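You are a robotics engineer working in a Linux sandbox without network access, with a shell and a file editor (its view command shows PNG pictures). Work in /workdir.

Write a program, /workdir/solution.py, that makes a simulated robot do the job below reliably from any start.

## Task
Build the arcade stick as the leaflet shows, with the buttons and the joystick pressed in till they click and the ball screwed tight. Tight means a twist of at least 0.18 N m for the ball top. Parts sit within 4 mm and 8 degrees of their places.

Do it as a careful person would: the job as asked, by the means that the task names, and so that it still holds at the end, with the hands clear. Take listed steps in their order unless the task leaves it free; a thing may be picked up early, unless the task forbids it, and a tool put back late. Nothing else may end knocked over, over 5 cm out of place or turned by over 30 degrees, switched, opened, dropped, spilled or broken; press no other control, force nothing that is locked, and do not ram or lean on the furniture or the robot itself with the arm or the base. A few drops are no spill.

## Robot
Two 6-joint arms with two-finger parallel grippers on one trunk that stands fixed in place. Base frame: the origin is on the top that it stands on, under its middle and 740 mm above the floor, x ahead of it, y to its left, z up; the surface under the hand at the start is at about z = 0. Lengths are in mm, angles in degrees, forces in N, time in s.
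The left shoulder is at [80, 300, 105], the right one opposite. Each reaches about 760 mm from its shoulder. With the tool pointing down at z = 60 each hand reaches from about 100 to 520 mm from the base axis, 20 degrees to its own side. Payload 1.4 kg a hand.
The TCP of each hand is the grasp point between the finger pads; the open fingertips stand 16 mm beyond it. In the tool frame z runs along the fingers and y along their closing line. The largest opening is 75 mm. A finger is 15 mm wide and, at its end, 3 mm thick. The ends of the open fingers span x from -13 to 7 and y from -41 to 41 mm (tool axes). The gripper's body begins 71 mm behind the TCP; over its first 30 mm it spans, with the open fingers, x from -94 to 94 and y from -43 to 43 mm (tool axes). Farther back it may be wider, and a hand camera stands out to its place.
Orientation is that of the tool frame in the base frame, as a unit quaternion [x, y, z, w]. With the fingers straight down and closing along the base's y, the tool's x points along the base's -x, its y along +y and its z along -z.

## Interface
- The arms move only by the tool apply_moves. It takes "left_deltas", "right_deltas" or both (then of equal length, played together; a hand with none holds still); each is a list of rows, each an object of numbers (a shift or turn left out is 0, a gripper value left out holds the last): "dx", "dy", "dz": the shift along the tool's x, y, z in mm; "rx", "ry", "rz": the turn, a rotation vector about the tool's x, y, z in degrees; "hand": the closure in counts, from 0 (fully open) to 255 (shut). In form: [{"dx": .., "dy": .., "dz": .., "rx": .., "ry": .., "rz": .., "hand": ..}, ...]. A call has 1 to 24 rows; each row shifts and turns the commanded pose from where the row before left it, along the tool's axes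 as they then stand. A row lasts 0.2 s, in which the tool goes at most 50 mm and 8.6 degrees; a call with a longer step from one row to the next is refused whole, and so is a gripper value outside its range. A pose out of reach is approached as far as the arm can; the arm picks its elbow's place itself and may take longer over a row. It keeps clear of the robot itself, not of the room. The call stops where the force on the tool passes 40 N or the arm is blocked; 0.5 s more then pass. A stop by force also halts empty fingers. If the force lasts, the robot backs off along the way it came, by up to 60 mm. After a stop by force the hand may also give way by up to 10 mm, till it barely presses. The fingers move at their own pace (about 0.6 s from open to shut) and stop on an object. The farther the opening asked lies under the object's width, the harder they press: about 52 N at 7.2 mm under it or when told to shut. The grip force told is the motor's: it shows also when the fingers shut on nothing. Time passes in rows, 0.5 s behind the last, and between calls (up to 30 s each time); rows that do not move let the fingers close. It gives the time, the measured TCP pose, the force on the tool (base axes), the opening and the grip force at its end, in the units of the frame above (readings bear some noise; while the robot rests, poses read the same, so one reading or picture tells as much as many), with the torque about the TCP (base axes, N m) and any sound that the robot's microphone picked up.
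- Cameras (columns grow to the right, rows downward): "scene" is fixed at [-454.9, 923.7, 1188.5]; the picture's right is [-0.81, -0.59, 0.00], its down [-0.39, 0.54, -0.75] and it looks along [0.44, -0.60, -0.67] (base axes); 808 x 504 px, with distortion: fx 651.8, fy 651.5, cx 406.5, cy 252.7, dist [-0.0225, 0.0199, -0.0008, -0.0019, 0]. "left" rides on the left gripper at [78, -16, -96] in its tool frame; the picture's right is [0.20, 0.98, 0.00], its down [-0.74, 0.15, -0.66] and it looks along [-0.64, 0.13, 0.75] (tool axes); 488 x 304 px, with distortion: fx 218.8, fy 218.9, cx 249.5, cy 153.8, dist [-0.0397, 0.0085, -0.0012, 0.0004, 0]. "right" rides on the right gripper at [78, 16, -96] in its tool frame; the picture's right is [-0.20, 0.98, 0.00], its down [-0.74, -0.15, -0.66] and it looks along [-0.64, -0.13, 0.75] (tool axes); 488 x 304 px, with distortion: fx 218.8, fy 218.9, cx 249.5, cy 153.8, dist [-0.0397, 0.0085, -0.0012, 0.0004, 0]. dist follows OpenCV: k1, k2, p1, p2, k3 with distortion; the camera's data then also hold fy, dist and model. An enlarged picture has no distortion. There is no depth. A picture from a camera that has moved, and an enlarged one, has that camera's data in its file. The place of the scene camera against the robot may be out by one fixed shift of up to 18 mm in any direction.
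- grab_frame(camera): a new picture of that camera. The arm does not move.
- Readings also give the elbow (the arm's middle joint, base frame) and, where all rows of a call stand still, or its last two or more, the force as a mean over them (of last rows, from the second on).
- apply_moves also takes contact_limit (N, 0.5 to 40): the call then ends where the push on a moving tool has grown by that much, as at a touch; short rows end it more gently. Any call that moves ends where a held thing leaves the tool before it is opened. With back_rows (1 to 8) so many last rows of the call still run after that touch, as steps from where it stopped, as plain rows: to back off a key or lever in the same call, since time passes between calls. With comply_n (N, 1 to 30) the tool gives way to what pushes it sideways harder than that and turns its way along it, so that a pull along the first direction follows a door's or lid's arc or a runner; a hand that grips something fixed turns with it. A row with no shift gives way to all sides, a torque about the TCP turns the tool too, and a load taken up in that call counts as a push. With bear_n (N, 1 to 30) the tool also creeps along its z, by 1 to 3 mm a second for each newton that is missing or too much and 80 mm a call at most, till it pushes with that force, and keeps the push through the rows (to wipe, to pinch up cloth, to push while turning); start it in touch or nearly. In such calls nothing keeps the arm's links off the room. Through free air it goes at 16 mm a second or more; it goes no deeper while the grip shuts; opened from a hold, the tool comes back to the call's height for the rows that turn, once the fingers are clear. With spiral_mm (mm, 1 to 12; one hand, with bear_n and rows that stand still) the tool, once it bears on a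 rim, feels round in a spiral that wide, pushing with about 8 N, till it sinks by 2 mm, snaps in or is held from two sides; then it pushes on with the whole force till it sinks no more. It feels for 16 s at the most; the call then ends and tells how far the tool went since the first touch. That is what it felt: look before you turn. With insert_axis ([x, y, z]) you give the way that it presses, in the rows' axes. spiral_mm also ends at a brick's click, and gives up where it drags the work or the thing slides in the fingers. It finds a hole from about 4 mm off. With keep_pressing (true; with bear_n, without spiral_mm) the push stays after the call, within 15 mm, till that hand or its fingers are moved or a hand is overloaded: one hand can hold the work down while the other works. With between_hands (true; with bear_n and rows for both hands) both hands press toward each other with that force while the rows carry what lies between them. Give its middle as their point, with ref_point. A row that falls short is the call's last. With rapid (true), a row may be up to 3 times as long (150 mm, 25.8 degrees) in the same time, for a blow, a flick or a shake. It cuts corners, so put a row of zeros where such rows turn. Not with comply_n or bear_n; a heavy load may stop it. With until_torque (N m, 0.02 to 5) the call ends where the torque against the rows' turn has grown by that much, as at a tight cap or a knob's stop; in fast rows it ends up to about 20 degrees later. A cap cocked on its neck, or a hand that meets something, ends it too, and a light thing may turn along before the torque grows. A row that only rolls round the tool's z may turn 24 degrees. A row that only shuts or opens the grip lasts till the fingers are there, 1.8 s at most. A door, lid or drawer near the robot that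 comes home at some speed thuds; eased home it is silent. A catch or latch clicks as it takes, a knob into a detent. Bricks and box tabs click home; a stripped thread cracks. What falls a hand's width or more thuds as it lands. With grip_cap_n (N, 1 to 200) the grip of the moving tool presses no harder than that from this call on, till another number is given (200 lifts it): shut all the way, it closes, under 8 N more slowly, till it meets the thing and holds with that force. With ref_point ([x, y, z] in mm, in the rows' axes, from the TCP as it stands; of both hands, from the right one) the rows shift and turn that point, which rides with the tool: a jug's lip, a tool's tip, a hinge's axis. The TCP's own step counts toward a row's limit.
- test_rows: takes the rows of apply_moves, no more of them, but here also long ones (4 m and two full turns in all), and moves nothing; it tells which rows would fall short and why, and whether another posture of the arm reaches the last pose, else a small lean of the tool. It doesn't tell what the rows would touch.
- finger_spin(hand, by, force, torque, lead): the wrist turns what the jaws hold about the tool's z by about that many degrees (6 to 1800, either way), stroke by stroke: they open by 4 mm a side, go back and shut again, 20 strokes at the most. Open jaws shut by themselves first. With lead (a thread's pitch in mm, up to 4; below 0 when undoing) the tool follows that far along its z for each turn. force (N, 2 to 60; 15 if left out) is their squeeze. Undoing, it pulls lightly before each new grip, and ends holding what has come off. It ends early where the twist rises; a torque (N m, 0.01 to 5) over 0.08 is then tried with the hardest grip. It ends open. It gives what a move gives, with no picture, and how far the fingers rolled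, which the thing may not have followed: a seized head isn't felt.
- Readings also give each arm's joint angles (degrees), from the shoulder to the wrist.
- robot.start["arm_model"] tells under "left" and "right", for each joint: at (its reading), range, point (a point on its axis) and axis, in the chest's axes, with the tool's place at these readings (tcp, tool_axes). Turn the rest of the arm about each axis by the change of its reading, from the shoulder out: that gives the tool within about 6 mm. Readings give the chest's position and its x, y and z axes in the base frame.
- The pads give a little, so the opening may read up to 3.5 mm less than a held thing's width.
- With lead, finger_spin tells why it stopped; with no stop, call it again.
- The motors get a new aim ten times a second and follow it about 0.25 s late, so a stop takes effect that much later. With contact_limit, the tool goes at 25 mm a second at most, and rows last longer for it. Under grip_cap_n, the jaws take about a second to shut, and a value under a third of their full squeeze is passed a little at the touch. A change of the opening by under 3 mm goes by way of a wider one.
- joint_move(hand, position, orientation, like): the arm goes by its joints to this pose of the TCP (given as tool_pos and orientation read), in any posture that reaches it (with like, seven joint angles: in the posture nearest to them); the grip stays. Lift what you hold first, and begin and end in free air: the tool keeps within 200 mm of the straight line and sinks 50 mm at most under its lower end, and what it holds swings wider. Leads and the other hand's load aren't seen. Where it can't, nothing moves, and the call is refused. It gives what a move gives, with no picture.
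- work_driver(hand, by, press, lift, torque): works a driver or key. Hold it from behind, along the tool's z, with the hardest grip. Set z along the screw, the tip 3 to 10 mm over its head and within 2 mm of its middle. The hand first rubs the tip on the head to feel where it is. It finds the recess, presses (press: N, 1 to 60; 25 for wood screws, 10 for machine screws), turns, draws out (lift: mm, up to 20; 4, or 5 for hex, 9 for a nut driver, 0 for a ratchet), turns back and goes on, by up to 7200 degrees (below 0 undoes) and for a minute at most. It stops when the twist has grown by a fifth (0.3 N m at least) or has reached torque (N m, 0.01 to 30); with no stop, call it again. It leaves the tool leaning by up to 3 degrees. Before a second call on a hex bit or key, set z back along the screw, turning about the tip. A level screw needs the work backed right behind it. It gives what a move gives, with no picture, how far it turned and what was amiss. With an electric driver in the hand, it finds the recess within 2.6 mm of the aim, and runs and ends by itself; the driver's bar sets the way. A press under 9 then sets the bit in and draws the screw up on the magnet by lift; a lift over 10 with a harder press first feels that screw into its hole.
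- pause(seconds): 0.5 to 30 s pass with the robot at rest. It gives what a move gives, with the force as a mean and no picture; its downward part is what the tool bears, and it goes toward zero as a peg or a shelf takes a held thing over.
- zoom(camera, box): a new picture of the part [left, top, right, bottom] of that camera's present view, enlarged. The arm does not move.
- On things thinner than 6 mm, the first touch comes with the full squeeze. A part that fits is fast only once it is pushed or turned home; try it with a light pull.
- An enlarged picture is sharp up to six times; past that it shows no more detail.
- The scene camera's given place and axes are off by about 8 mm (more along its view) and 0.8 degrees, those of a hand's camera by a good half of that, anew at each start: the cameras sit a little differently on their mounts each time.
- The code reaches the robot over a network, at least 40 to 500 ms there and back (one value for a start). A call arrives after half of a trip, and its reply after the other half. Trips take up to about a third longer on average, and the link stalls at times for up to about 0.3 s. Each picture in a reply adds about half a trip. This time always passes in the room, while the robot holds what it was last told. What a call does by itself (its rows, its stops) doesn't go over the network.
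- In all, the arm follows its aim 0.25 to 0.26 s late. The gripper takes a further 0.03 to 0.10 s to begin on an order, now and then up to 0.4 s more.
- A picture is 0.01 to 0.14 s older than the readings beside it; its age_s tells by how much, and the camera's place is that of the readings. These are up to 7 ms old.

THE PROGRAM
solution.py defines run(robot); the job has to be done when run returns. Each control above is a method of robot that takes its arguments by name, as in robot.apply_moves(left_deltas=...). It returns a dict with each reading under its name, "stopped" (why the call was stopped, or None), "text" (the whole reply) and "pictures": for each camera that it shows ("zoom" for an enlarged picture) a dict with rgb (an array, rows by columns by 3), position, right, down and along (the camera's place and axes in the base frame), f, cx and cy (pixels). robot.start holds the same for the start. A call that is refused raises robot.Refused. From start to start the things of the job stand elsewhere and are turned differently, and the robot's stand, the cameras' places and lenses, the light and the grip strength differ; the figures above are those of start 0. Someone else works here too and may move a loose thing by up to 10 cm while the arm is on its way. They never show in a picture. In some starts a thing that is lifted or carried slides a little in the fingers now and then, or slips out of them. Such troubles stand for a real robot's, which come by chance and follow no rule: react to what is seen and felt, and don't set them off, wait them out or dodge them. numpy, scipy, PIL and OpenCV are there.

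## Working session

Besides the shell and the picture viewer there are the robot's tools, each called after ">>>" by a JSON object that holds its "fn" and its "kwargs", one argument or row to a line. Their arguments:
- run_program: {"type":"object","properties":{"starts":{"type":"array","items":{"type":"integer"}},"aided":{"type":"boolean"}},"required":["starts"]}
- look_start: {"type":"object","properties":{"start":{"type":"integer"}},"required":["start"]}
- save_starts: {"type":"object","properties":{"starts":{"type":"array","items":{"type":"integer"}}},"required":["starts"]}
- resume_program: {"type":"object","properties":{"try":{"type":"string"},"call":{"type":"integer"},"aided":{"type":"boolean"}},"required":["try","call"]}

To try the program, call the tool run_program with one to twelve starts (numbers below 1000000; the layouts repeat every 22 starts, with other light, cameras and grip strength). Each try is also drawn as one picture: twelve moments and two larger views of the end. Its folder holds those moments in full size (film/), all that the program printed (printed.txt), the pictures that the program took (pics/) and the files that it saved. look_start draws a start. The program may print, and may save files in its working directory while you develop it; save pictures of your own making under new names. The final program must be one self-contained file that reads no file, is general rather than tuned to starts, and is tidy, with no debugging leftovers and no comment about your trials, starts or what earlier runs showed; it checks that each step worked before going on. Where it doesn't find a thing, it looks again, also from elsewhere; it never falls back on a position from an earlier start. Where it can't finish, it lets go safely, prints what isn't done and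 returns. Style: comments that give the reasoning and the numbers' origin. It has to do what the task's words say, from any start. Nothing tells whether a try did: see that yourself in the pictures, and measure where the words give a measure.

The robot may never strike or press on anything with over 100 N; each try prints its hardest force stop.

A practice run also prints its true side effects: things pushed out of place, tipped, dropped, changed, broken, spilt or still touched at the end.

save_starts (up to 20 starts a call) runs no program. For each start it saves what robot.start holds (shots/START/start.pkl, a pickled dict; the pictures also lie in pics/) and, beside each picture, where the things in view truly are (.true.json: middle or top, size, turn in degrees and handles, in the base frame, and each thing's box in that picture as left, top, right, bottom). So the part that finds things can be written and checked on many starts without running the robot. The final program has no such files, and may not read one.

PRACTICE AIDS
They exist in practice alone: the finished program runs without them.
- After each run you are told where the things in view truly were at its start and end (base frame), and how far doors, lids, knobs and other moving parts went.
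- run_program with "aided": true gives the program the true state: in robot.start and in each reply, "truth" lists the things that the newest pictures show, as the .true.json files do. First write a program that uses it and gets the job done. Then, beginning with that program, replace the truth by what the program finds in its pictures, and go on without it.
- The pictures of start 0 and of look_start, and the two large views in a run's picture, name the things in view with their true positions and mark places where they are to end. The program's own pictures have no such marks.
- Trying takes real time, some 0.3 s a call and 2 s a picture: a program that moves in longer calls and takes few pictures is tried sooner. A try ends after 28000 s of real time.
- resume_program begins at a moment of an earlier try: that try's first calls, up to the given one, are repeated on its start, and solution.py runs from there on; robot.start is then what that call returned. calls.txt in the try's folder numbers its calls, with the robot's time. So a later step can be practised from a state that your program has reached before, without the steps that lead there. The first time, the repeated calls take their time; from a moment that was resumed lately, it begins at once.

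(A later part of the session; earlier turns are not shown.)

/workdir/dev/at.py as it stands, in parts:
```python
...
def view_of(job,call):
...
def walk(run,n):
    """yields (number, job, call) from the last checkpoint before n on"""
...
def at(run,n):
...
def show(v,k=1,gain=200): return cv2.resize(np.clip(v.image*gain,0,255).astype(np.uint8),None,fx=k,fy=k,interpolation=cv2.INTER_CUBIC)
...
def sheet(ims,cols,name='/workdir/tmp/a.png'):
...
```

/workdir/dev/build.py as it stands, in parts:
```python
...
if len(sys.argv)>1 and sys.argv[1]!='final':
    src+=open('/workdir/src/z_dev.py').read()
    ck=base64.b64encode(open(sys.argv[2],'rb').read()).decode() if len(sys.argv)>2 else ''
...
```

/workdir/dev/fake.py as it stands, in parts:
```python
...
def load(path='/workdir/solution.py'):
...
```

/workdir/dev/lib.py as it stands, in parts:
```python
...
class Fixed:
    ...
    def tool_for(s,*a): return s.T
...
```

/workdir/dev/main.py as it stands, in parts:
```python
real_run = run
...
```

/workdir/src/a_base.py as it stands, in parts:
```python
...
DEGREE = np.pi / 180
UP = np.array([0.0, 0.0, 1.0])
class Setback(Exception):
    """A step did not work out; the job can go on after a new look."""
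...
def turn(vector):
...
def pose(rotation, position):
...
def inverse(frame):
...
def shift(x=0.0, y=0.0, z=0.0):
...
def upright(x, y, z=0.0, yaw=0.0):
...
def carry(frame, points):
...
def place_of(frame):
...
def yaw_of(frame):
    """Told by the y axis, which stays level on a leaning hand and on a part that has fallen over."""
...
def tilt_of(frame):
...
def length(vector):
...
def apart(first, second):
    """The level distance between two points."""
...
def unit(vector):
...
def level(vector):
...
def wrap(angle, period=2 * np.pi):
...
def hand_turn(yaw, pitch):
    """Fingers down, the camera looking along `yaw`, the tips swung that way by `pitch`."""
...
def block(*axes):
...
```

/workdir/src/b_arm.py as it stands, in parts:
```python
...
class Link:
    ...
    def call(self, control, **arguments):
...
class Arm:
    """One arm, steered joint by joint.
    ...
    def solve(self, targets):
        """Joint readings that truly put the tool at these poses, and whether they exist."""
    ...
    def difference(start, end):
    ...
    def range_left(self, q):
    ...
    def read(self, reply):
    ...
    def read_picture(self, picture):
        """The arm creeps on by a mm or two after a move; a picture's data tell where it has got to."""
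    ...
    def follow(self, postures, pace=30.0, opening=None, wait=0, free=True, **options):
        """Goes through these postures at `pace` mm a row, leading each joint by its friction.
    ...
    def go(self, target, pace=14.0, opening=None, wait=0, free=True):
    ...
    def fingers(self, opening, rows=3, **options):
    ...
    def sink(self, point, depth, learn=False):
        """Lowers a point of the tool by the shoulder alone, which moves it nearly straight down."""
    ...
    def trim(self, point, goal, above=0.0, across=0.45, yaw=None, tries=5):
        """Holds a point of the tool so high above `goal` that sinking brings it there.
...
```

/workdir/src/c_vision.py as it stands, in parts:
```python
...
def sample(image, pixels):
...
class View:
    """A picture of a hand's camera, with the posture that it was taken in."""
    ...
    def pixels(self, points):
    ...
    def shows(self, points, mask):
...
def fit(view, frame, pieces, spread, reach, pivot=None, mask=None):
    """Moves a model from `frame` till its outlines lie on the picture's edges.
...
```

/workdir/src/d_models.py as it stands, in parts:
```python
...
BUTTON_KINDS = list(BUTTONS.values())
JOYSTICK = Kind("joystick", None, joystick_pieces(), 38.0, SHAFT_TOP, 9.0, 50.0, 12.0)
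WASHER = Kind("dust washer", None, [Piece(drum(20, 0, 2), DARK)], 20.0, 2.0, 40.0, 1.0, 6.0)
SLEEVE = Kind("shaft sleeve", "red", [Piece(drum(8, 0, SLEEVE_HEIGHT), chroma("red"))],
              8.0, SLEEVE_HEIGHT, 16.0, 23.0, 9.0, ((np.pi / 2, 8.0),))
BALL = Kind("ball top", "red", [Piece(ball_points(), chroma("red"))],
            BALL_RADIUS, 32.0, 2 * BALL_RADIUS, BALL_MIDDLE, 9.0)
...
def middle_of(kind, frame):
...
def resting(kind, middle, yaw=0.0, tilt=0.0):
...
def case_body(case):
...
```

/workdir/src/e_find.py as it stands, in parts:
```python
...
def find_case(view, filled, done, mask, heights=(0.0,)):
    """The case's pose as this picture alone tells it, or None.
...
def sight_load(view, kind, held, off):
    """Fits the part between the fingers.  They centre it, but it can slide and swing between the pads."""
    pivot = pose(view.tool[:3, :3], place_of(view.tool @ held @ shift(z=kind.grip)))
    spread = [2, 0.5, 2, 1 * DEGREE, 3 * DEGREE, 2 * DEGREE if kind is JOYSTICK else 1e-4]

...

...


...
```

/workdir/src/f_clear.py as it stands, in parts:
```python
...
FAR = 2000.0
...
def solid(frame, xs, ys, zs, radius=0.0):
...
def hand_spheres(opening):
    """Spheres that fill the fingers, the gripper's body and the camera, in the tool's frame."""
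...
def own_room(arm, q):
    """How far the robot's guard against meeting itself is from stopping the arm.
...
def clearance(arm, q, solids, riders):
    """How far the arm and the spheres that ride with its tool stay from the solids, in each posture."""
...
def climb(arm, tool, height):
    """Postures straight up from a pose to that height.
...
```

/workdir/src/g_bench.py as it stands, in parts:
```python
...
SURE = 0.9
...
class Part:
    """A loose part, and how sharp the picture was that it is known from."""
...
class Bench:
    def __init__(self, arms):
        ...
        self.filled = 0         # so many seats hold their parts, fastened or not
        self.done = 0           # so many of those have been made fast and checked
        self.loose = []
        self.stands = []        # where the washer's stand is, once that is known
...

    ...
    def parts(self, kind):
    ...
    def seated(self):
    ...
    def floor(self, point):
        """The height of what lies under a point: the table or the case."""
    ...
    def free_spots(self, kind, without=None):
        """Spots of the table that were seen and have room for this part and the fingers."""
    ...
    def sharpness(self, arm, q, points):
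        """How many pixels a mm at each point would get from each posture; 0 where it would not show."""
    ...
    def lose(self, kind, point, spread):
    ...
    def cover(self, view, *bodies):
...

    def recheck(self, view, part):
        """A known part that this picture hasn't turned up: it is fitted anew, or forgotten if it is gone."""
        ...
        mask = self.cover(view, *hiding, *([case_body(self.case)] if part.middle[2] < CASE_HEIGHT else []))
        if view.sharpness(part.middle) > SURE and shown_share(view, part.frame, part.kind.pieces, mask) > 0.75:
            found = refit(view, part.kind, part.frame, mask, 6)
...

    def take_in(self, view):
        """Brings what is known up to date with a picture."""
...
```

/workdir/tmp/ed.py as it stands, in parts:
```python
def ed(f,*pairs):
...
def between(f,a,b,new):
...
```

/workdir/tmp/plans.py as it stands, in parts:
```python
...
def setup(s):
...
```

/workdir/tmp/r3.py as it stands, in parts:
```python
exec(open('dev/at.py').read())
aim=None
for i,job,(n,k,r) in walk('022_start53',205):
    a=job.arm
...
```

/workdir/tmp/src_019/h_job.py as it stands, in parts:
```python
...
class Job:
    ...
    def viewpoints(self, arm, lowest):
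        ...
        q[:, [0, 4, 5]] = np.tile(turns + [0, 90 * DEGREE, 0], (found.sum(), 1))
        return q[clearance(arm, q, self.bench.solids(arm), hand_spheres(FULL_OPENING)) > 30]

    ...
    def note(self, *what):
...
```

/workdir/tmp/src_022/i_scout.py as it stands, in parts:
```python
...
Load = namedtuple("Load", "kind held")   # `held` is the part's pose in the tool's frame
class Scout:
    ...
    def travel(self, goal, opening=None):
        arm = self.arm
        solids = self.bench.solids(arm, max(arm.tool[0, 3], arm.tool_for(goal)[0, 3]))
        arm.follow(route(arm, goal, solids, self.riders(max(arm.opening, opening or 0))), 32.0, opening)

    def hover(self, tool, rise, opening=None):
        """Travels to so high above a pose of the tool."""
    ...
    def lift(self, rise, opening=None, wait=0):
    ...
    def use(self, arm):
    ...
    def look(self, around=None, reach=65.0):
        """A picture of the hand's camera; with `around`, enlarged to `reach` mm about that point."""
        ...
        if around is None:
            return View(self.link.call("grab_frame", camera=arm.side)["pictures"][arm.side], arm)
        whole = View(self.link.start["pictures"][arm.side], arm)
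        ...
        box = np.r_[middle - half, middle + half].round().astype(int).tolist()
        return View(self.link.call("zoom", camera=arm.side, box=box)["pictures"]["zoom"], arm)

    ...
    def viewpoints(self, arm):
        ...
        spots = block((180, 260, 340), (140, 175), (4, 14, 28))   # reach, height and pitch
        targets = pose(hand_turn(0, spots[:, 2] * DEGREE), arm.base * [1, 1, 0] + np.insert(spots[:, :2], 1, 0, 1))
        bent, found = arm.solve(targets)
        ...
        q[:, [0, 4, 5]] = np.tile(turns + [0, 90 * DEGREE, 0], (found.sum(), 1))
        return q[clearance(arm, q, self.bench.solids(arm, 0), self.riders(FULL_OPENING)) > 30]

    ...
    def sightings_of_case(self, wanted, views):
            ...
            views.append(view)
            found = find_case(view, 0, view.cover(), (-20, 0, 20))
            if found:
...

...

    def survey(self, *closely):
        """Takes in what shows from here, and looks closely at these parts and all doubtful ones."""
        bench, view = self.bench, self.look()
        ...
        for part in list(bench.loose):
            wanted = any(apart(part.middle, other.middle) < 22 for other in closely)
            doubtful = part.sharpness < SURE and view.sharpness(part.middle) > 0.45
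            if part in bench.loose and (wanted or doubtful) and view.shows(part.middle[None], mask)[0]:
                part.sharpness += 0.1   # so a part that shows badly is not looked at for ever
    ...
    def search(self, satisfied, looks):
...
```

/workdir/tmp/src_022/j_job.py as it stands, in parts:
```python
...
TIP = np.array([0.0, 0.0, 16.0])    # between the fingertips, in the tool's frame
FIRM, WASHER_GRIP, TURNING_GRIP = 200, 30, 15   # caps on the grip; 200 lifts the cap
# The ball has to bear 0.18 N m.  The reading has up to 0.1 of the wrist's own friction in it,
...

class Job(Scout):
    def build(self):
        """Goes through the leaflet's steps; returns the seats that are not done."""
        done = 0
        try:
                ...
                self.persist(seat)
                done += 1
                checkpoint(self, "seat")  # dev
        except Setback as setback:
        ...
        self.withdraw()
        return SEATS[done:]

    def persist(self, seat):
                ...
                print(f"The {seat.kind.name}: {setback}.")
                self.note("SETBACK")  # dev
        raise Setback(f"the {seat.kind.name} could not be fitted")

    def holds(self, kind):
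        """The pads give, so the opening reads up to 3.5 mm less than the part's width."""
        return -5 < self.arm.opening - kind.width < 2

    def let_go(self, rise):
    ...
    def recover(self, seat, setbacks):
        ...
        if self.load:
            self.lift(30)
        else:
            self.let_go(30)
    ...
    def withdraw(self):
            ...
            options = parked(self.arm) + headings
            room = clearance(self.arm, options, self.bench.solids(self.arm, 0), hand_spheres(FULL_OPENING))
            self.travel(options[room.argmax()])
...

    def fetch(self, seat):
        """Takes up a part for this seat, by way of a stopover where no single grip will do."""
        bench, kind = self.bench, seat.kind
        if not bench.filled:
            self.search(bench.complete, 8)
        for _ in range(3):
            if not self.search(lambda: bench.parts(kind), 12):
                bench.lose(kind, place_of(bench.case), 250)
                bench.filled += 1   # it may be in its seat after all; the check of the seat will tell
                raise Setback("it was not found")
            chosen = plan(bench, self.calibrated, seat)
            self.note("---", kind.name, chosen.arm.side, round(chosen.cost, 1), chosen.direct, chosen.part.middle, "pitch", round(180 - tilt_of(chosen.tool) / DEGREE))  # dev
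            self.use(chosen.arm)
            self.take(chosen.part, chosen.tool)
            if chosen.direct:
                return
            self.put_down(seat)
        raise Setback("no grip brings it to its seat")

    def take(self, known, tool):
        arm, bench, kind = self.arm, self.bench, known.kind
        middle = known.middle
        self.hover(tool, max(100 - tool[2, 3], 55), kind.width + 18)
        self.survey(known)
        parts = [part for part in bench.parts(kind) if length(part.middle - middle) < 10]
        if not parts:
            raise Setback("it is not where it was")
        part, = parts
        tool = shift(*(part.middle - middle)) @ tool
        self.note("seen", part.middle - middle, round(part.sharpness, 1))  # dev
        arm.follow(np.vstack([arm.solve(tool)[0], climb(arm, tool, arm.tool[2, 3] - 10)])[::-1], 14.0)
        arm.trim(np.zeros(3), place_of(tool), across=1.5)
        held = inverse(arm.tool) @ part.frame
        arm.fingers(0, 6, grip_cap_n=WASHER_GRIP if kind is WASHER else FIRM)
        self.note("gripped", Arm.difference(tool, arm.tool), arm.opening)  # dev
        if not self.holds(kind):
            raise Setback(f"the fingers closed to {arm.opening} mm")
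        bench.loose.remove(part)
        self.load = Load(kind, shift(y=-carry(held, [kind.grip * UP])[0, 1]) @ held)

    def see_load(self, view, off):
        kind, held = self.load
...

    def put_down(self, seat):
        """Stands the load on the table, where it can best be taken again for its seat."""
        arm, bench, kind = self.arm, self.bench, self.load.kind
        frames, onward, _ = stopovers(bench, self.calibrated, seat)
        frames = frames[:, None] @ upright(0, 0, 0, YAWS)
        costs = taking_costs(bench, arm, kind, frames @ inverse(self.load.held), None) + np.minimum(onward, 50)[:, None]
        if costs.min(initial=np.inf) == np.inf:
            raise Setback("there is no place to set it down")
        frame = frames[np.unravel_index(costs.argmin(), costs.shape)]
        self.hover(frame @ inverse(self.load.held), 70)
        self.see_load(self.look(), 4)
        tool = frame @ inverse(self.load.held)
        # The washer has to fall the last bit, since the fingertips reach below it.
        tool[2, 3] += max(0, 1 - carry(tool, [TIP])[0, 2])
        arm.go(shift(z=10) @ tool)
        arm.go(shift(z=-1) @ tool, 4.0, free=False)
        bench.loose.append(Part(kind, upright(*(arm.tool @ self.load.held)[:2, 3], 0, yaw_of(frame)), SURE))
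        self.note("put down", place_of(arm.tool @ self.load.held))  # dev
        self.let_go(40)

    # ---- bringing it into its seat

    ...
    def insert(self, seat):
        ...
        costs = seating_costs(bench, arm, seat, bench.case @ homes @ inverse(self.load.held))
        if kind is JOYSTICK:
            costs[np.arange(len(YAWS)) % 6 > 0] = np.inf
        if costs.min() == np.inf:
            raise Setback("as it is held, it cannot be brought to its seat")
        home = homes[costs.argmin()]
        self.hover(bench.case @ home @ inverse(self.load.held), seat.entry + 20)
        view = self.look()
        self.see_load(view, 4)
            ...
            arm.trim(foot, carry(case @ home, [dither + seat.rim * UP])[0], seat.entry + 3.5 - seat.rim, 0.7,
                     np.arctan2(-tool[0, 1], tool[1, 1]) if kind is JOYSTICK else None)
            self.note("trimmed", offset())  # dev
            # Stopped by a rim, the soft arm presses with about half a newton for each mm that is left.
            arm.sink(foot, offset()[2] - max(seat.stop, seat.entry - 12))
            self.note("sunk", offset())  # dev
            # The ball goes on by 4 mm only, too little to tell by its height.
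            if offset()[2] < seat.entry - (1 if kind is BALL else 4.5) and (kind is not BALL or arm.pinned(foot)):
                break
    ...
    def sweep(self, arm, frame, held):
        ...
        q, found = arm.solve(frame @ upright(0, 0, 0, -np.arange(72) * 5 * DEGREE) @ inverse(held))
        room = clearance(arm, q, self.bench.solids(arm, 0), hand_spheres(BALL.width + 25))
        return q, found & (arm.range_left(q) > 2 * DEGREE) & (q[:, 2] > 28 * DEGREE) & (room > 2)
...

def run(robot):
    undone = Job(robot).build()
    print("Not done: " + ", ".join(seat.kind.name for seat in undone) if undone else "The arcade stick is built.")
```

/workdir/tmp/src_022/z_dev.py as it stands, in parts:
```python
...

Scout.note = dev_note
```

```bash
cd /workdir && cat > src/h_plan.py <<'E'
# ---------------------------------------------------------------- choosing grips

YAWS = np.arange(24) * 15 * DEGREE
# Leaning outward the hand reaches farther, leaning inward nearer to its own column.  At the
# ends of this range the camera and the fingers' roots come within 10 mm of the table.
PITCHES = np.array([0, 6, 12, 18, 26, 34, 42, -10, -19, -28, -36]) * DEGREE
# A leaning hand sees and presses less well.
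LEANING_COSTS = (PITCHES / (14 * DEGREE)) ** 2
STOPOVER_COST = 5.0
JAW_ROOM = 14.0   # the fingers come down this much wider than the part
Plan = namedtuple("Plan", "cost arm part tool direct")


def tip_height(tools):
    return carry(tools, [(-6.1, 0, 16), (6.5, 0, 16)])[..., 2].min(-1)


def grips_on(kind, frame, yaws=YAWS, floor=0.0, grip=None):
    """The tool's poses, by pitch and yaw, that hold a part at `grip` along its axis."""
    rotation = hand_turn(yaws + yaw_of(frame)[..., None, None], PITCHES[:, None])
    point = (place_of(frame) + (grip or kind.grip) * frame[..., :3, 2])[..., None, None, :]
    tools = pose(rotation, point - rotation[..., 2] * (16 - kind.below))
    # Where the fingertips would meet the floor, the grip is less deep.
    return tools @ upright(0, 0, np.maximum(floor + 1.5 - tip_height(tools), 0) / rotation[..., 2, 2])


def pose_costs(bench, arm, tools, rises, opening, without=None):
    """How bad each pose of the tool is, taken at these heights above itself; infinite where it won't do."""
    q, found = arm.solve(np.array([shift(z=rise) @ tools for rise in rises]))
    costs, usable = np.full(tools.shape[:-2], np.inf), found.all(0)
    if usable.any():
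        places = place_of(tools).reshape(-1, 3)
        solids = bench.solids(arm, places[places[:, 0].argsort()[len(places) // 2]], without)
        room = clearance(arm, q[:, usable], solids, hand_spheres(opening)).min(0)
        slack = arm.range_left(q[:, usable]).min(0)
        # Little room, a joint near its end, a far turned wrist and a nearly straight elbow all count.
        costs[usable] = (np.where(room > -1, 4 * np.exp(-room / 5) + 12 * np.exp(-np.maximum(room, -1)), np.inf)
                         + np.exp(-slack / (3 * DEGREE)) + 12 * np.exp(-slack / DEGREE)
                         + 0.1 * q[0, usable, 5] ** 2 + 10 * np.exp(-q[0, usable, 2] / (20 * DEGREE)))
    for failed in (tool for other, tool in bench.shunned if other is arm):
        # Within about 40 mm or 25 degrees of a pose that has failed, the same is to be feared.
        costs += 8 * np.exp(-(length(Arm.difference(tools, failed) * [1, 1, 1, 90, 90, 90]) / 40) ** 2)
    return costs


def taking_costs(bench, arm, kind, tools, without):
    return pose_costs(bench, arm, tools, (0, 25), kind.width + JAW_ROOM, without)


def seating_costs(bench, arm, seat, tools):
    return pose_costs(bench, arm, tools, (seat.stop, seat.entry + 8), seat.kind.width + 7)


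def seat_grips(bench, seat):
    return grips_on(seat.kind, bench.case @ shift(*seat.place))


def stopovers(bench, arms, seat):
    """Spots to set a part down, what going on from each to its seat costs, and each arm's costs there."""
    spots = level(bench.free_spots(seat.kind))
    reaches = np.array([apart(spots, arm.base) for arm in arms])
    spots = spots[((reaches > 200) & (reaches < 460)).any(0)]
    spots = spots[np.argsort(apart(spots, place_of(bench.case)))][:72:3]
    grips = grips_on(seat.kind, upright(*spots.T, np.zeros(len(spots))), YAWS[::2])
    onward, there = np.full(len(spots), np.inf), {}
    for arm in arms:
        there[arm] = taking_costs(bench, arm, seat.kind, grips, None).min(-1)
        seating = seating_costs(bench, arm, seat, seat_grips(bench, seat)).min(-1) + LEANING_COSTS
        onward = np.minimum(onward, (there[arm] + seating).min(-1))
    return spots, onward, there


def swung(held, yaws):
    """The tool's turns, by pitch and yaw, in which a held part might be set down.

    The pitches lie 6 degrees apart and include the one at which the part is most upright.
    """
    best = np.arctan2(-held[0, 2], -held[2, 2])
    pitches = np.arange(PITCHES.min() + (best - PITCHES.min() + 1e-6) % (6 * DEGREE), PITCHES.max() + 1e-4, 6 * DEGREE)
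    return pose(hand_turn(yaws, pitches[:, None]), np.zeros(3))


def settle(kind, frames):
    """The tilt to which a part falls when it is let go in these poses, and how bad that is.

    Let go at 0.7 of its tipping angle, it is as well off laid on its side for another try.
    """
    tilts = tilt_of(frames)
    if kind is SLEEVE:
        tilts = np.minimum(tilts, np.pi - tilts)   # it stands on either end
    rests = np.array([0] + [tilt for tilt, _ in kind.fallen])
    costs = 12 * ((tilts[..., None] - rests) / (0.7 * np.arctan2(kind.radius, kind.height / 2))) ** 2 + 8 * rests
    return rests[costs.argmin(-1)], costs.min(-1)


def righting_grips(bench, arm, part):
    """Grips on a part that has fallen over, and their costs.

    The hand takes it leaning one way and sets it down leaning the other, which turns it by up to
    78 degrees.  A button with no room at its sides is taken by its ends and moved to a free spot.
    """
    kind, lying = part.kind, abs(part.frame[2, 2]) < 0.5
    yaws = YAWS[::12 if kind is SLEEVE else 6] if lying else YAWS
    tools = grips_on(kind, part.frame, yaws, bench.floor(part.middle), kind.height / 2)
    left = [settle(kind, swung(held, np.zeros(1)) @ held)[1].min()
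            for held in (inverse(tools) @ part.frame).reshape(-1, 4, 4)]
    return tools, taking_costs(bench, arm, kind, tools, part) + np.reshape(left, tools.shape[:2])


def plan(bench, arms, seat):
    """Which arm takes which part how, and whether it can bring it straight to the seat."""
    kind, plans, takes = seat.kind, [], []

    def choose(arm, part, tools, costs, direct):
        best = np.unravel_index(costs.argmin(), costs.shape)
        plans.append(Plan(costs[best], arm, part, tools[best], direct))

    # Round parts go in turned any way, the joystick by quarter turns: every sixth of YAWS.
    classes = 6 if kind is JOYSTICK else 1
    for arm in arms:
        seating = seating_costs(bench, arm, seat, seat_grips(bench, seat))
        seating = np.tile(seating.reshape(len(PITCHES), -1, classes).min(1), len(YAWS) // classes)
        for part in bench.parts(kind):
            if part.fallen:
                tools, costs = righting_grips(bench, arm, part)
                choose(arm, part, tools, costs + 2 * STOPOVER_COST, False)
                continue
            tools = grips_on(kind, part.frame, YAWS, bench.floor(part.middle))
            # With the fingertips near the floor, a leaning hand holds by their corners only.
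            shallow = tip_height(tools) < bench.floor(part.middle) + 2
            costs = taking_costs(bench, arm, kind, tools, part) + 4 * shallow * LEANING_COSTS[:, None]
            takes.append((arm, part, tools, costs))
            choose(arm, part, tools, costs + seating + LEANING_COSTS[:, None], True)
    if takes and min(each.cost for each in plans) > STOPOVER_COST + 3:
        _, onward, there = stopovers(bench, arms, seat)
        for arm, part, tools, costs in takes:
            rest = (there[arm] + onward[:, None]).min(0, initial=np.inf) + STOPOVER_COST + LEANING_COSTS / 4
            choose(arm, part, tools, costs + rest[:, None], False)
    best = min(plans, key=lambda each: each.cost)
    if best.cost == np.inf:
        raise Setback(f"no grip brings the {kind.name} to its seat")
    return best


def plan_put_down(bench, arms, arm, seat, held):
    """The tool's pose in which to let go of a held part, so that it can best be taken again for its seat."""
    kind = seat.kind
    spots, onward, _ = stopovers(bench, arms, seat)
    turns = swung(held, YAWS)
    rests, costs = settle(kind, turns @ held)
    near_best = costs[:, 0] < costs.min() + 13
    turns, rests, costs = turns[near_best], rests[near_best], costs[near_best]
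    frames, outline = turns @ held, np.vstack([piece.points for piece in kind.pieces])
    # The washer has to fall the last bit, since the fingertips reach below it.
    lowest = np.minimum(carry(frames, outline)[..., 2].min(-1), tip_height(turns) - 1)
    tools = pose(turns[..., :3, :3], spots[:, None, None] - level(middle_of(kind, frames)) - lowest[..., None] * UP)
    costs = costs + taking_costs(bench, arm, kind, tools, None) + np.minimum(onward, 50)[:, None, None]
    # A part that is left lying had best lie across the arm: sideways the wrist can lean anywhere.
    costs += 3 * (rests > 0) * np.abs(np.einsum("pyk,sk->spy", frames[..., :3, 2], unit(level(spots - arm.base))))
    if costs.min(initial=np.inf) == np.inf:
        raise Setback("there is no place to set it down")
    return tools[np.unravel_index(costs.argmin(), costs.shape)]
E
python3 - <<'E'
exec(open('/workdir/tmp/ed.py').read())
ed('src/e_find.py','''pivot = pose(view.tool[:3, :3], place_of(view.tool @ held @ shift(z=kind.grip)))''','''pivot = view.tool @ shift(z=16 - kind.below)''')
between('src/g_bench.py','''    def recheck(self, view, part):''','''        if view.sharpness(part.middle) > SURE and shown''','''    def hiding(self, view, part):
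        """A mask of all that may be in front of a part."""
        nearer = [other for other in self.loose + self.seated()
                  if length(other.middle - view.eye) < length(part.middle - view.eye) - 15]
        bodies = [body for other in nearer for body in other.bodies]
        return self.cover(view, *bodies, *([] if self.floor(part.middle) else [case_body(self.case)]))

    def recheck(self, view, part):
        """A known part that this picture hasn't turned up: it is fitted anew, or forgotten if it is gone."""
        mask = self.hiding(view, part)
''')
ed('src/i_scout.py',
'''        solids = self.bench.solids(arm, max(arm.tool[0, 3], arm.tool_for(goal)[0, 3]))''','''        solids = self.bench.solids(arm, max(place_of(arm.tool), place_of(arm.tool_for(goal)), key=lambda place: place[0]))''',
'''View(self.link.call("grab_frame", camera=arm.side)["pictures"][arm.side], arm)''','''View(arm.read_picture(self.link.call("grab_frame", camera=arm.side)["pictures"][arm.side]), arm)''',
'''View(self.link.call("zoom", camera=arm.side, box=box)["pictures"]["zoom"], arm)''','''View(arm.read_picture(self.link.call("zoom", camera=arm.side, box=box)["pictures"]["zoom"]), arm)''',
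'''arm.base * [1, 1, 0] + np.insert''','''level(arm.base) + np.insert''',
'''self.bench.solids(arm, 0), self.riders''','''self.bench.solids(arm), self.riders''',
'''find_case(view, 0, view.cover()''','''find_case(view, 0, 0, view.cover()''',
'''    def survey(self, *closely):
        """Takes in what shows from here, and looks closely at these parts and all doubtful ones."""''','''    def survey(self):
        """Takes in what shows from here, and looks closely at all doubtful parts."""''',
'''            wanted = any(apart(part.middle, other.middle) < 22 for other in closely)
''','',
'''(wanted or doubtful) and''','''doubtful and''')
ed('src/j_job.py',
'''        done = 0
        try:''','''        try:''',
'''                done += 1
''','''                self.bench.done += 1
''',
'''SEATS[done:]''','''SEATS[self.bench.done:]''',
'''class Job(Scout):
''','''class Job(Scout):
    intent = None   # the tool's pose that the present step works toward

''',
'''                self.note("SETBACK")  # dev
''','''                self.note("SETBACK")  # dev
                if self.intent is not None:
                    self.bench.shunned.append((self.arm, self.intent))
                self.intent = None
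''',
'''        """The pads give, so the opening reads up to 3.5 mm less than the part's width."""
        return -5 < self.arm.opening - kind.width < 2''','''        """The pads give by up to 3.5 mm, and a button is 4 mm thinner beside its flange."""
        return max(3, kind.width - 7.5) < self.arm.opening < kind.width + 3''',
'''            self.lift(30)
        else''','''            self.lift(50)
        else''',
'''self.bench.solids(self.arm, 0), hand''','''self.bench.solids(self.arm), hand''',
'''self.bench.solids(arm, 0), hand''','''self.bench.solids(arm), hand''')
between('src/j_job.py','''    def fetch(self, seat):''','''    def see_load(self''','''    def fetch(self, seat):
        """Takes up a part for this seat, by way of stopovers where no single grip will do."""
        bench, kind = self.bench, seat.kind
        for _ in range(8):
            self.search(bench.complete, bench.looks_due)
            bench.looks_due = 0
            if not self.search(lambda: bench.parts(kind), 8):
                bench.lose(kind, place_of(bench.case), 250)
                if not self.search(lambda: bench.parts(kind), 14):
                    bench.filled += 1   # it may be in its seat after all; the check of the seat will tell
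                    raise Setback("it was not found")
            chosen = plan(bench, self.calibrated, seat)
            self.note("---", kind.name, chosen.arm.side, round(chosen.cost, 1), chosen.direct, chosen.part.middle, "pitch", round(180 - tilt_of(chosen.tool) / DEGREE), "tilt", round(tilt_of(chosen.part.frame) / DEGREE))  # dev
            self.use(chosen.arm)
            if self.take(chosen.part, chosen.tool):
                if chosen.direct:
                    return
                self.put_down(seat)
        raise Setback("no grip brings it to its seat")

    def aim_grip(self, known, tool):
        """Looks closely at a part: the part, its pose as seen from here and the grip on it; None if it isn't as known."""
        bench, kind, middle, was = self.bench, known.kind, known.middle, known.frame
        self.survey()
        view = self.look(middle)
        bench.take_in(view)
        for part in bench.parts(kind):
            along = part.frame[:3, 2] @ was[:3, 2]
            if length(part.middle - middle) < 12 and (abs(along) if kind is SLEEVE else along) > 0.94:
                # Far out the arm's height is in doubt by some mm, so the part's apparent size has a say too.
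                found = fit(view, part.frame, kind.pieces, [3, 3, 2.5] + [0.5 * DEGREE] * 3, 2,
                            shift(*part.middle), bench.hiding(view, part))
                self.note("seen", middle_of(kind, found.pose) - middle, middle_of(kind, found.pose) - part.middle, round(part.sharpness, 1), round(found.support, 2))  # dev
                if found.support < 0.5:
                    raise Setback("it does not show from there")
                seen = middle_of(kind, found.pose)
                turned = wrap(yaw_of(part.frame) - yaw_of(was), np.pi) * (abs(was[2, 2]) < 0.5)
                return part, shift(*(seen - part.middle)) @ part.frame, upright(*seen, turned) @ shift(*-middle) @ tool
        return None

    def take(self, known, tool):
        """Takes up a part with this grip, unless it turns out not to be as known; tells which."""
        arm, bench, kind = self.arm, self.bench, known.kind
        self.intent = tool
        # A leaning hand looks from farther back along its fingers, so that the part stays in the picture.
        self.hover(shift(*-45 * level(tool[:3, 2])) @ tool, max(100 - tool[2, 3], 55), kind.width + JAW_ROOM)
        aimed = self.aim_grip(known, tool)
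        if not aimed or not arm.solve(aimed[2])[1]:
            self.note("not as known")  # dev
            return False
        part, frame, tool = aimed
        arm.follow(np.vstack([arm.solve(tool)[0], climb(arm, tool, tool[2, 3] + 25)])[::-1], 14.0)
        arm.trim(np.zeros(3), place_of(tool), across=1.5, tries=3)
        if length(place_of(arm.tool - tool)) > 5:
            raise Setback("the hand does not get to it")
        if kind is WASHER and part.frame[2, 3] < bench.floor(part.middle) + 1:
            arm.sink(TIP, tip_height(arm.tool) - frame[2, 3] + 3)   # it lies flat, so the fingertips touch down
        held = inverse(arm.tool) @ frame
        arm.fingers(0, 6, grip_cap_n=WASHER_GRIP if kind is WASHER else GRIP)
        self.note("gripped", Arm.difference(tool, arm.tool), arm.opening)  # dev
        if not self.holds(kind):
            raise Setback(f"the fingers closed to {arm.opening} mm")
        bench.loose.remove(part)
        self.load, self.intent = Load(kind, shift(y=-middle_of(kind, held)[1]) @ held), None
        return True

''')
between('src/j_job.py','''    def put_down(self, seat):''','''    # ---- bringing it''','''    def put_down(self, seat):
        """Sets the load down on the table, as upright as the hand can hold it."""
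        arm, bench, (kind, held) = self.arm, self.bench, self.load
        tool = self.intent = plan_put_down(bench, self.calibrated, arm, seat, held)
        self.hover(tool, 70)
        self.see_load(self.look(), 4)
        self.see_load(self.look(place_of(arm.tool)), 2)
        outline = carry(tool @ self.load.held, np.vstack([piece.points for piece in kind.pieces]))
        tool = shift(z=-min(outline[:, 2].min(), tip_height(tool) - 1)) @ tool
        arm.go(shift(z=10) @ tool)
        arm.go(shift(z=-1.5) @ tool, 4.0, free=False)
        frame = arm.tool @ self.load.held
        tilt = settle(kind, frame)[0]
        middle = level(middle_of(kind, frame)) + dict(kind.fallen).get(tilt, kind.height / 2) * UP
        yaw = np.arctan2(frame[1, 2], frame[0, 2]) if tilt else yaw_of(frame)
        bench.loose.append(Part(kind, resting(kind, middle, yaw, tilt), SURE))
        self.note("put down", place_of(frame), round(tilt_of(frame) / DEGREE))  # dev
        self.intent = None
        self.let_go(40)

''')
ed('src/j_job.py',
'''FIRM, WASHER_GRIP, TURNING_GRIP = 200, 30, 15''','''FIRM, GRIP, WASHER_GRIP, TURNING_GRIP = 200, 200, 30, 15''',
'''        self.hover(bench.case @ home @ inverse(self.load.held), seat.entry + 20)
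''','''        self.intent = bench.case @ home @ inverse(self.load.held)
        self.hover(self.intent, seat.entry + 20)
''',
'''np.arctan2(-tool[0, 1], tool[1, 1]) if kind''','''yaw_of(tool) if kind''',
'''max(seat.stop, seat.entry - 12))''','''max(seat.stop, seat.rim - 12))''',
'''offset()[2] < seat.entry - (1 if kind is BALL else 4.5)''','''offset()[2] < seat.rim - (1 if kind is BALL else 4.5)''',
'''        if kind is JOYSTICK:
            arm.go(case @ home @ shift(z=seat.stop) @ inverse(self.load.held), 5.0, free=False)
        bench.filled += 1
        self.let_go(35 if kind in (JOYSTICK, BALL) else 22)''','''        if seat.stop < seat.rim - 12:
            arm.go(case @ home @ shift(z=seat.stop) @ inverse(self.load.held), 5.0, free=False)
            self.note("lowered", offset())  # dev
        bench.filled, self.intent = bench.filled + 1, None
        self.let_go(22 if kind in BUTTON_KINDS else 45 if kind is WASHER else 35)''')
ed('src/z_dev.py','''Scout.note = dev_note''','''Scout.note = dev_note
NOTES = open('notes.txt', 'w', buffering=1)
shown = print


def print(*a, **k):
    shown(*a, file=NOTES)
    if isinstance(a[0], str) and a[0].startswith(('The ', 'Giving', 'Not done', 'cpu', 'Traceback')):
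        shown(str(a[0])[:110] if a[0][0] != 'T' or a[0][1] == 'h' else a[0][-500:], *a[1:])

''')
open('/workdir/dev/main.py','w').write('''def run(robot):
    robot = Log(robot); t0 = time.process_time()
    try:
        real_run(robot)
    except Exception:
        print(traceback.format_exc())
    finally:
        print('cpu', round(time.process_time() - t0)); robot.save()
''')
E
cat dev/lib.py dev/fk.sh; python3 dev/build.py dev/main.py; time python3 tmp/plans.py
```

```text
import glob,pickle,json,sys,time
_src=''.join(open(f).read() for f in sorted(glob.glob('/workdir/src/[a-y]_*.py')))
open('/workdir/tmp/all.py','w').write(_src)
exec(compile(_src,'/workdir/tmp/all.py','exec'))
np.set_printoptions(precision=2,suppress=True,linewidth=200)
class Dummy:
    def __init__(s,start): s.start=start
class Fixed:
    q=way=None; opening=75
    def __init__(s,p): s.mount=np.eye(4); s.T=camera_pose(p)
    def tool_for(s,*a): return s.T
def show(v,k=1,gain=200): return cv2.resize(np.clip(v.image*gain,0,255).astype(np.uint8),None,fx=k,fy=k,interpolation=cv2.INTER_CUBIC)
def draw(im,v,frame,pieces,k=1,mask=None,col=(0,255,255)):
    P=trace(v,frame,pieces,v.cover() if mask is None else mask)[0]
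    for u in v.pixels(carry(frame,P)):
        x,y=((u+.5)*k-.5).round().astype(int)
        if 0<=y<im.shape[0] and 0<=x<im.shape[1]: cv2.circle(im,(x,y),int(k>1.5),col,-1)
    return im
def sheet(ims,cols,name='tmp/a.png'):
    h=max(i.shape[0] for i in ims); w=max(i.shape[1] for i in ims); W=np.zeros((h*((len(ims)+cols-1)//cols),w*cols,3),np.uint8)
    for n,i in enumerate(ims): W[n//cols*h:n//cols*h+i.shape[0],n%cols*w:n%cols*w+i.shape[1]]=i
    cv2.imwrite(name,W[...,::-1])
#!/bin/bash
# usage: fk.sh "layout seed opts" ...
cd /workdir; i=0
printf '%s\n' "$@" | OMP_NUM_THREADS=1 OPENBLAS_NUM_THREADS=1 xargs -P2 -I{} sh -c 'python3 dev/fake.py {} > "tmp/fake/$(echo {} | tr " " _).txt" 2>&1'
for a in "$@"; do grep -E -- "${PAT:-^The|Giving|Error|File|RESULT|put down|dev:|WORLD}" "tmp/fake/$(echo $a | tr ' ' _).txt" | cut -c1-170; done
0 - r4/0 r4/0 r3/0 r3/0 r3/0 r3/0 r3/0 r4/0 r4/0 l1/0 l2/0 l1/6 l2/12 4s
1 r3/0 l9/18 r5/0 r3/0 r3/0 r3/0 r3/0 r4/0 r8/18 r3/0 l1/6 l2/0 l2/6 l1/0 7s
2 l4/0 r4/0 r4/0 r3/0 r3/0 r4/0 r3/0 l9/18 r3/0 r3/0 l2/12 l3/0 l1/6 l1/6 6s
3 l8/19 l5/10 r3/0 r3/0 r3/0 r3/0 r7/6 r3/0 r8/19 l3/0 r5/19 r4/10 r4/18 r3/18 6s
4 l7/10 l4/0 r3/0 r3/0 r3/0 r3/0 r3/0 r6/10 r4/0 NONE[ 581. -355.] l1/0 l2/0 r3/10 - 6s
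5 l6/10 l8/19 r3/0 r3/0 r3/0 r3/0 r4/0 r3/0 r3/0 r4/0 l1/0 l2/0 r3/12 l1/6 5s
6 r4/0 r4/0 r4/0 r3/0 r3/0 r4/0 r6/10 NONE[ 162. -300.] r4/0 r3/0 r0/0 r2/0 l*11/42 l7/26 8s
7 l5/10 - r3/0 r3/0 r3/0 r3/0 r5/0 r3/0 r3/0 l8/18 l1/0 l2/0 l3/6 l1/6 4s
8 r4/0 r3/0 r3/0 r3/0 r5/10 r3/0 NONE[ 557. -538.] r4/0 r*9/26 r3/0 r1/0 r2/0 r1/6 r1/0 8s
9 r3/0 r3/0 r3/0 r3/0 r4/0 r3/0 NONE[ 577. -493.] r3/0 r3/0 r5/10 r1/0 r2/0 r1/6 r0/0 6s
10 r3/0 r7/12 r3/0 l5/0 r3/0 r3/0 r5/0 r3/0 r3/0 r5/6 l1/6 l2/0 r3/12 l2/12 4s
11 r7/10 r3/0 r3/0 r3/0 r3/0 r3/0 r5/0 r3/0 r6/12 r4/0 r1/6 r3/0 r5/19 l8/34 6s
12 l5/6 l3/0 r3/0 r3/0 r4/0 r3/0 - r3/0 l6/10 - l1/0 l2/0 l2/12 l4/18 4s
13 r4/0 r5/0 r5/0 r3/0 r3/0 r3/0 r8/19 r4/0 r6/10 r3/0 r1/0 r3/0 r1/6 r1/6 6s
14 l10/12 r3/0 r3/0 r3/0 r3/0 r3/0 r3/0 r4/0 r3/0 r3/0 l1/0 - l1/0 l0/0 6s
15 l6/10 r4/0 r3/0 r3/0 r3/0 r3/0 r3/0 r4/0 r3/0 r3/0 l1/0 l3/0 l1/6 l1/6 5s
16 - l*10/0 r5/0 r3/0 r3/0 r3/0 r3/0 r4/0 r8/18 r3/0 l1/6 l2/0 l2/12 l1/6 7s
17 r3/0 r3/0 r4/0 r3/0 r3/0 r3/0 r4/0 r3/0 r7/19 r3/0 r1/0 r2/0 r2/6 r1/6 4s
18 r4/0 r4/0 r3/0 r3/0 r8/19 r3/0 r8/19 r*14/42 r3/0 r3/0 r0/0 r2/0 r2/0 r1/0 9s
19 r3/0 NONE[576. 242.] r3/0 r3/0 r3/0 r4/0 r3/0 r6/12 r4/0 r4/0 l1/0 - l2/6 l1/6 6s
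20 r3/0 r4/0 r4/0 r3/0 r3/0 r3/0 r3/0 NONE[ 579. -357.] r6/6 r5/10 r1/0 r2/0 r2/6 l2/12 6s
21 l3/0 l4/0 r3/0 l4/0 r4/0 r5/10 r4/0 r4/0 r3/0 r7/10 l1/0 l2/0 l3/6 r1/0 4s
real	2m8.732s
user	2m7.688s
sys	0m0.748s
```

```bash
cd /workdir && cat > tmp/p2.py <<'E'
import sys; sys.argv=['x','none']; __name__='m'
exec(open('/workdir/tmp/plans.py').read())
np.set_printoptions(precision=0,suppress=True,linewidth=220)
for s,xy in((4,(581,-355)),(8,(557,-538)),(9,(577,-493)),(19,(576,242)),(20,(579,-357)),(6,(162,-300))):
    arms,b=setup(s); part=min(b.loose,key=lambda p:apart(p.middle,np.r_[xy,0])); b.loose=[part]
    for arm in arms:
        tools=grips_on(part.kind,part.frame); q,f=arm.solve(np.array([shift(z=r)@tools for r in(0,25)])); ok=f.all(0)
        if not ok.any(): continue
        H=hand_spheres(part.kind.width+JAW_ROOM)
        for x0 in((480,500,520,540) if s!=6 else (480,)):
            S=b.solids(arm,np.zeros(3),part); S=[x for x in S if x.half[2]!=145]
            side=1 if xy[1]<b.case[1,3] else -1
            S.append(solid(pose(turn([0,35*DEGREE,0]),(x0,0,0)),(0,FAR),sorted((xy[1]+33*side,FAR*side)),(0,290)))
            room=np.where(ok,clearance(arm,q,S,H).min(0),-99); i=np.unravel_index(room.argmax(),room.shape)
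            print(s,arm.side,x0,'room',room.max().round(1),'pitch',PITCHES[i[0]]/DEGREE,'yaw',round(wrap(YAWS[i[1]]+yaw_of(part.frame))/DEGREE),np.degrees(q[0][i]),'own',own_room(arm,q[:,i[0],i[1]]), 'best by pitch',room.max(1))
E
python3 tmp/p2.py
```

```text
4 right 480 room -16.2 pitch 42.0 yaw 27 [-12.  35.  85.  23.  65. -31.] own [53. 53.] best by pitch [-99. -99. -99. -16. -17. -17. -16. -37. -50. -61. -66.]
4 right 500 room -9.1 pitch 42.0 yaw 27 [-12.  35.  85.  23.  65. -31.] own [53. 53.] best by pitch [-99. -99. -99. -16. -16. -15.  -9. -31. -47. -51. -54.]
4 right 520 room -3.5 pitch 42.0 yaw 27 [-12.  35.  85.  23.  65. -31.] own [53. 53.] best by pitch [-99. -99. -99. -13. -13.  -5.  -3. -26. -33. -36. -39.]
4 right 540 room 0.9 pitch 42.0 yaw 12 [ -9.  32.  91.  15.  76. -16.] own [53. 53.] best by pitch [-99. -99. -99.  -7.  -3.  -1.   1. -26. -21. -23. -26.]
8 right 480 room -10.6 pitch 42.0 yaw 17 [-32.  44.  68.  35.  59. -41.] own [53. 53.] best by pitch [-99. -99. -99. -99. -16. -13. -11. -99. -25. -39. -49.]
8 right 500 room -2.4 pitch 34.0 yaw 32 [-31.  59.  37.  65.  60. -59.] own [53. 53.] best by pitch [-99. -99. -99. -99. -11.  -2.  -3. -99. -25. -39. -49.]
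8 right 520 room 2.1 pitch 42.0 yaw 17 [-32.  44.  68.  35.  59. -41.] own [53. 53.] best by pitch [-99. -99. -99. -99.  -6.   1.   2. -99. -25. -39. -49.]
8 right 540 room 4.6 pitch 42.0 yaw 17 [-32.  44.  68.  35.  59. -41.] own [53. 53.] best by pitch [-99. -99. -99. -99.   3.   4.   5. -99. -19. -26. -34.]
9 right 480 room -9.3 pitch -36.0 yaw -143 [-34.  52.  64.  50.  56. 113.] own [53. 53.] best by pitch [-99. -99. -99. -99. -19. -18. -12. -99. -23.  -9.  -9.]
9 right 500 room 2.6 pitch -28.0 yaw -143 [-32.  53.  56.  58.  64. 113.] own [53. 53.] best by pitch [-99. -99. -99. -99. -16. -12.  -5. -99. -15.   3.  -9.]
9 right 520 room 2.9 pitch 42.0 yaw 37 [-28.  53.  51.  53.  52. -58.] own [53. 53.] best by pitch [-99. -99. -99. -99. -13.  -0.   3. -99.   1.   3.  -9.]
9 right 540 room 6.9 pitch -19.0 yaw -143 [-30.  57.  45.  69.  72. 114.] own [53. 53.] best by pitch [-99. -99. -99. -99.  -5.   3.   5. -99.   7.   3.  -9.]
19 left 480 room 14.4 pitch -36.0 yaw 114 [ -8.  46.  75.  47.  55. 109.] own [53. 53.] best by pitch [-99. -99. -99. -15. -13.   1.  12. -38. -19.  -2.  14.]
19 left 500 room 18.2 pitch -36.0 yaw 99 [-9. 60. 48. 71. 54. 90.] own [53. 53.] best by pitch [-99. -99. -99. -15.  -6.   3.  16. -29. -10.   3.  18.]
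19 left 520 room 19.3 pitch -36.0 yaw 99 [-9. 60. 48. 71. 54. 90.] own [53. 53.] best by pitch [-99. -99. -99.  -7.   1.  11.  16. -13.   6.  15.  19.]
19 left 540 room 20.5 pitch -19.0 yaw 99 [-4. 59. 41. 77. 71. 95.] own [53. 53.] best by pitch [-99. -99. -99.   1.   7.  14.  18.   3.  20.  20.  19.]
20 right 480 room -16.2 pitch 42.0 yaw 27 [-12.  35.  86.  23.  65. -31.] own [53. 53.] best by pitch [-99. -99. -99. -16. -17. -17. -16. -35. -52. -59. -65.]
20 right 500 room -9.1 pitch 42.0 yaw 27 [-12.  35.  86.  23.  65. -31.] own [53. 53.] best by pitch [-99. -99. -99. -16. -16. -13.  -9. -31. -45. -50. -54.]
20 right 520 room -4.9 pitch 42.0 yaw 12 [-10.  32.  92.  15.  76. -16.] own [53. 53.] best by pitch [-99. -99. -99. -13. -12.  -5.  -5. -28. -31. -34. -38.]
20 right 540 room 1.7 pitch 42.0 yaw 12 [-10.  32.  92.  15.  76. -16.] own [53. 53.] best by pitch [-99. -99. -99.  -6.  -2.  -2.   2. -28. -19. -22. -25.]
6 left 480 room -17.1 pitch 42.0 yaw -91 [79. 51. 58. 27. 82. -9.] own [53. 53.] best by pitch [-99. -99. -99. -99. -99. -99. -17. -99. -99. -99. -99.]
6 right 480 room -5.5 pitch -10.0 yaw 59 [ 24. -20. 145.  63.  96. -34.] own [-6. -5.] best by pitch [-10. -13. -17. -23. -23. -27. -36.  -6.  -8.  -9.  -9.]
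```

```bash
cd /workdir && for d in runs/022*; do echo $d $(ls $d | grep -c ck_); done | tr '\n' ';'; python3 - <<'E'
exec(open('dev/at.py').read())
ims=[]
for i,job,call in walk('022_start53',2):
    if i>60: break
    if call[0]=='grab_frame':
        im=show(view_of(job,call)); cv2.putText(im,str(i),(5,20),0,.7,(255,0,0),2); ims.append(cv2.resize(im,None,fx=.75,fy=.75,interpolation=cv2.INTER_AREA))
sheet(ims[:16],4)
E
```

```text
runs/022_start44 0;runs/022_start45 11;runs/022_start46 1;runs/022_start47 2;runs/022_start48 4;runs/022_start49 6;runs/022_start50 5;runs/022_start51 6;runs/022_start52 8;runs/022_start53 6;runs/022_start54 4;runs/022_start55 3;
```

View /workdir/tmp/a.png

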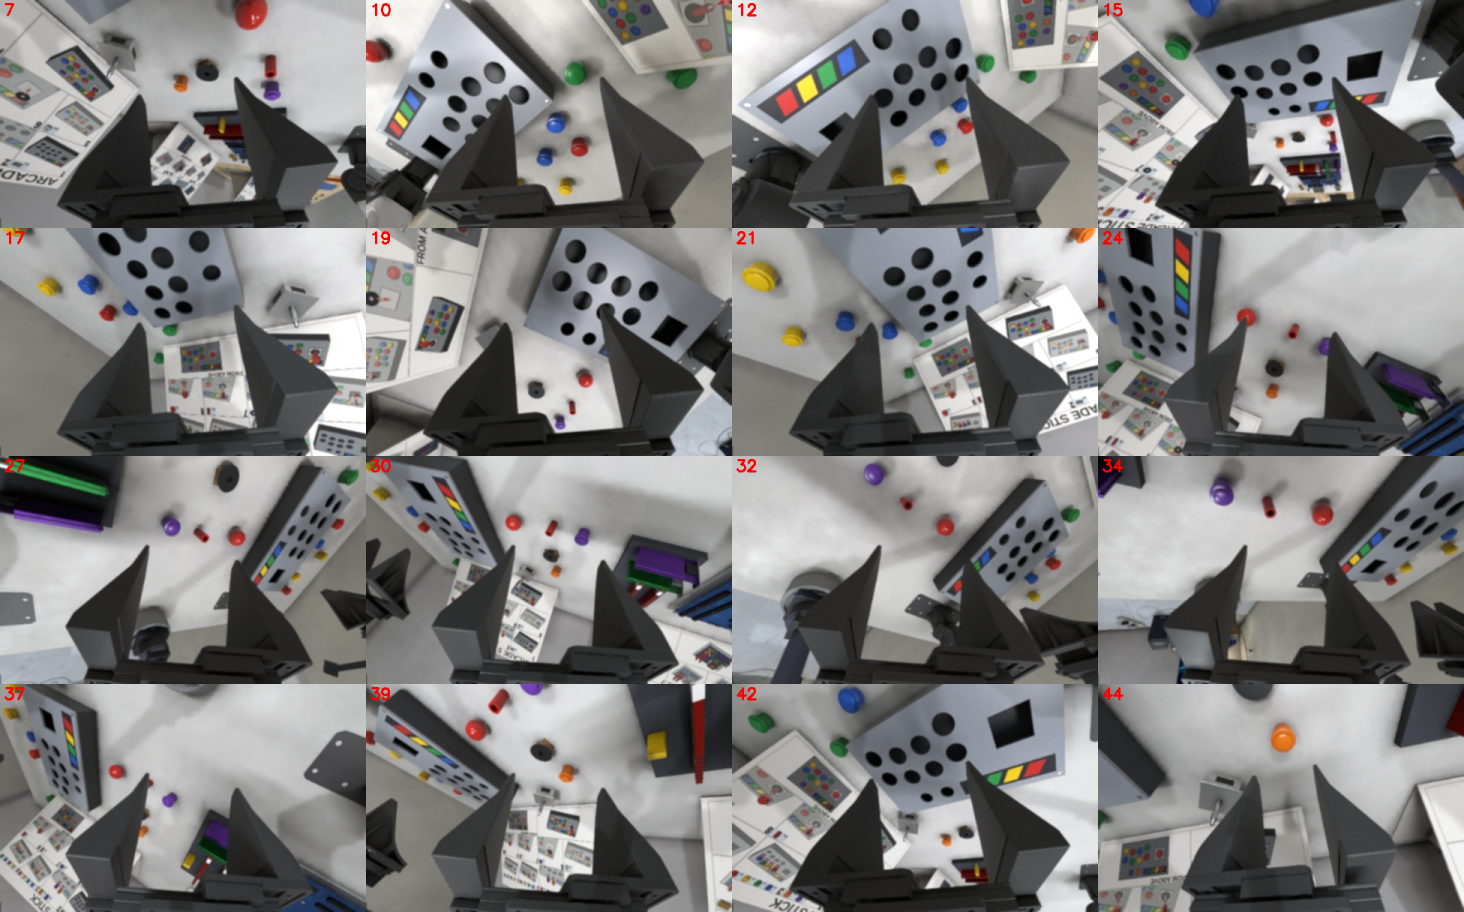

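```bash
cd /workdir && cat > tmp/lf2.py <<'E'
exec(open('dev/at.py').read())
from scipy.optimize import minimize
def views_of(run,last=70):
    out=[]
    for i,job,call in walk(run,2):
        if i>last: break
        if call[0]=='grab_frame':
            job.arm.read_picture(list(call[2]['pictures'].values())[0]); v=view_of(job,call)
            if v.arm in job.calibrated: out.append((v,job.bench.cover(v,case_body(job.bench.case))))
    return job,out
def board(x,y,yaw,lean): return upright(x,y,0,yaw)@pose(turn([0,lean,0]),(0,0,0))
def rect(V,F,us,vs):
    P=carry(F,block((0,),us,vs)).reshape(len(us),len(vs),3)
    I=np.array([sample(v.image,v.pixels(P)) for v,m in V]); W=np.array([v.shows(P,m)*v.sharpness(P)**3 for v,m in V])
    return I,W
if __name__=='__main__':
  ims=[]
  for run in ('022_start53','022_start47','022_start52'):
    job,V=views_of(run); y=job.bench.case[1,3]
    def cost(p):
        I,W=rect(V,board(p[0],y,p[1]*DEGREE/4,p[2]*DEGREE/2),np.arange(-170,171,4.),np.arange(10,200,4.)); g=I.mean(-1)
        g=np.array([cv2.GaussianBlur(a,(0,0),.7)-cv2.GaussianBlur(a,(0,0),5) for a in g]); W=np.array([cv2.erode((w>0).astype(np.uint8),np.ones((7,7),np.uint8))*w for w in W])**.5
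        s=(g*W).sum(0); return -(s**2-((g*W)**2).sum(0)).sum()/((W.sum(0)**2-(W**2).sum(0)).sum())
    st=min(([x,a,70] for x in range(490,570,6) for a in range(-24,25,8)),key=cost)
    p=minimize(cost,st,method='Nelder-Mead',options=dict(initial_simplex=np.vstack([st,st+4*np.eye(3)]),xatol=.2,fatol=1e-7)).x
    print(run,y,p/[1,4,2])
    I,W=rect(V,board(p[0],y,p[1]*DEGREE/4,p[2]*DEGREE/2),np.arange(280,-280,-.5),np.arange(310,-15,-.5))
    W=W**2; im=np.clip((I*W[...,None]).sum(0)/(W.sum(0)[...,None]+1e-9)*190,0,255).astype(np.uint8).transpose(1,0,2).copy(); ims.append(im)
  pickle.dump(ims,open('tmp/lf.pkl','wb')); sheet([ims[0],ims[1][330:]],1)
E
python3 tmp/lf2.py
```

```text
(no output)
```

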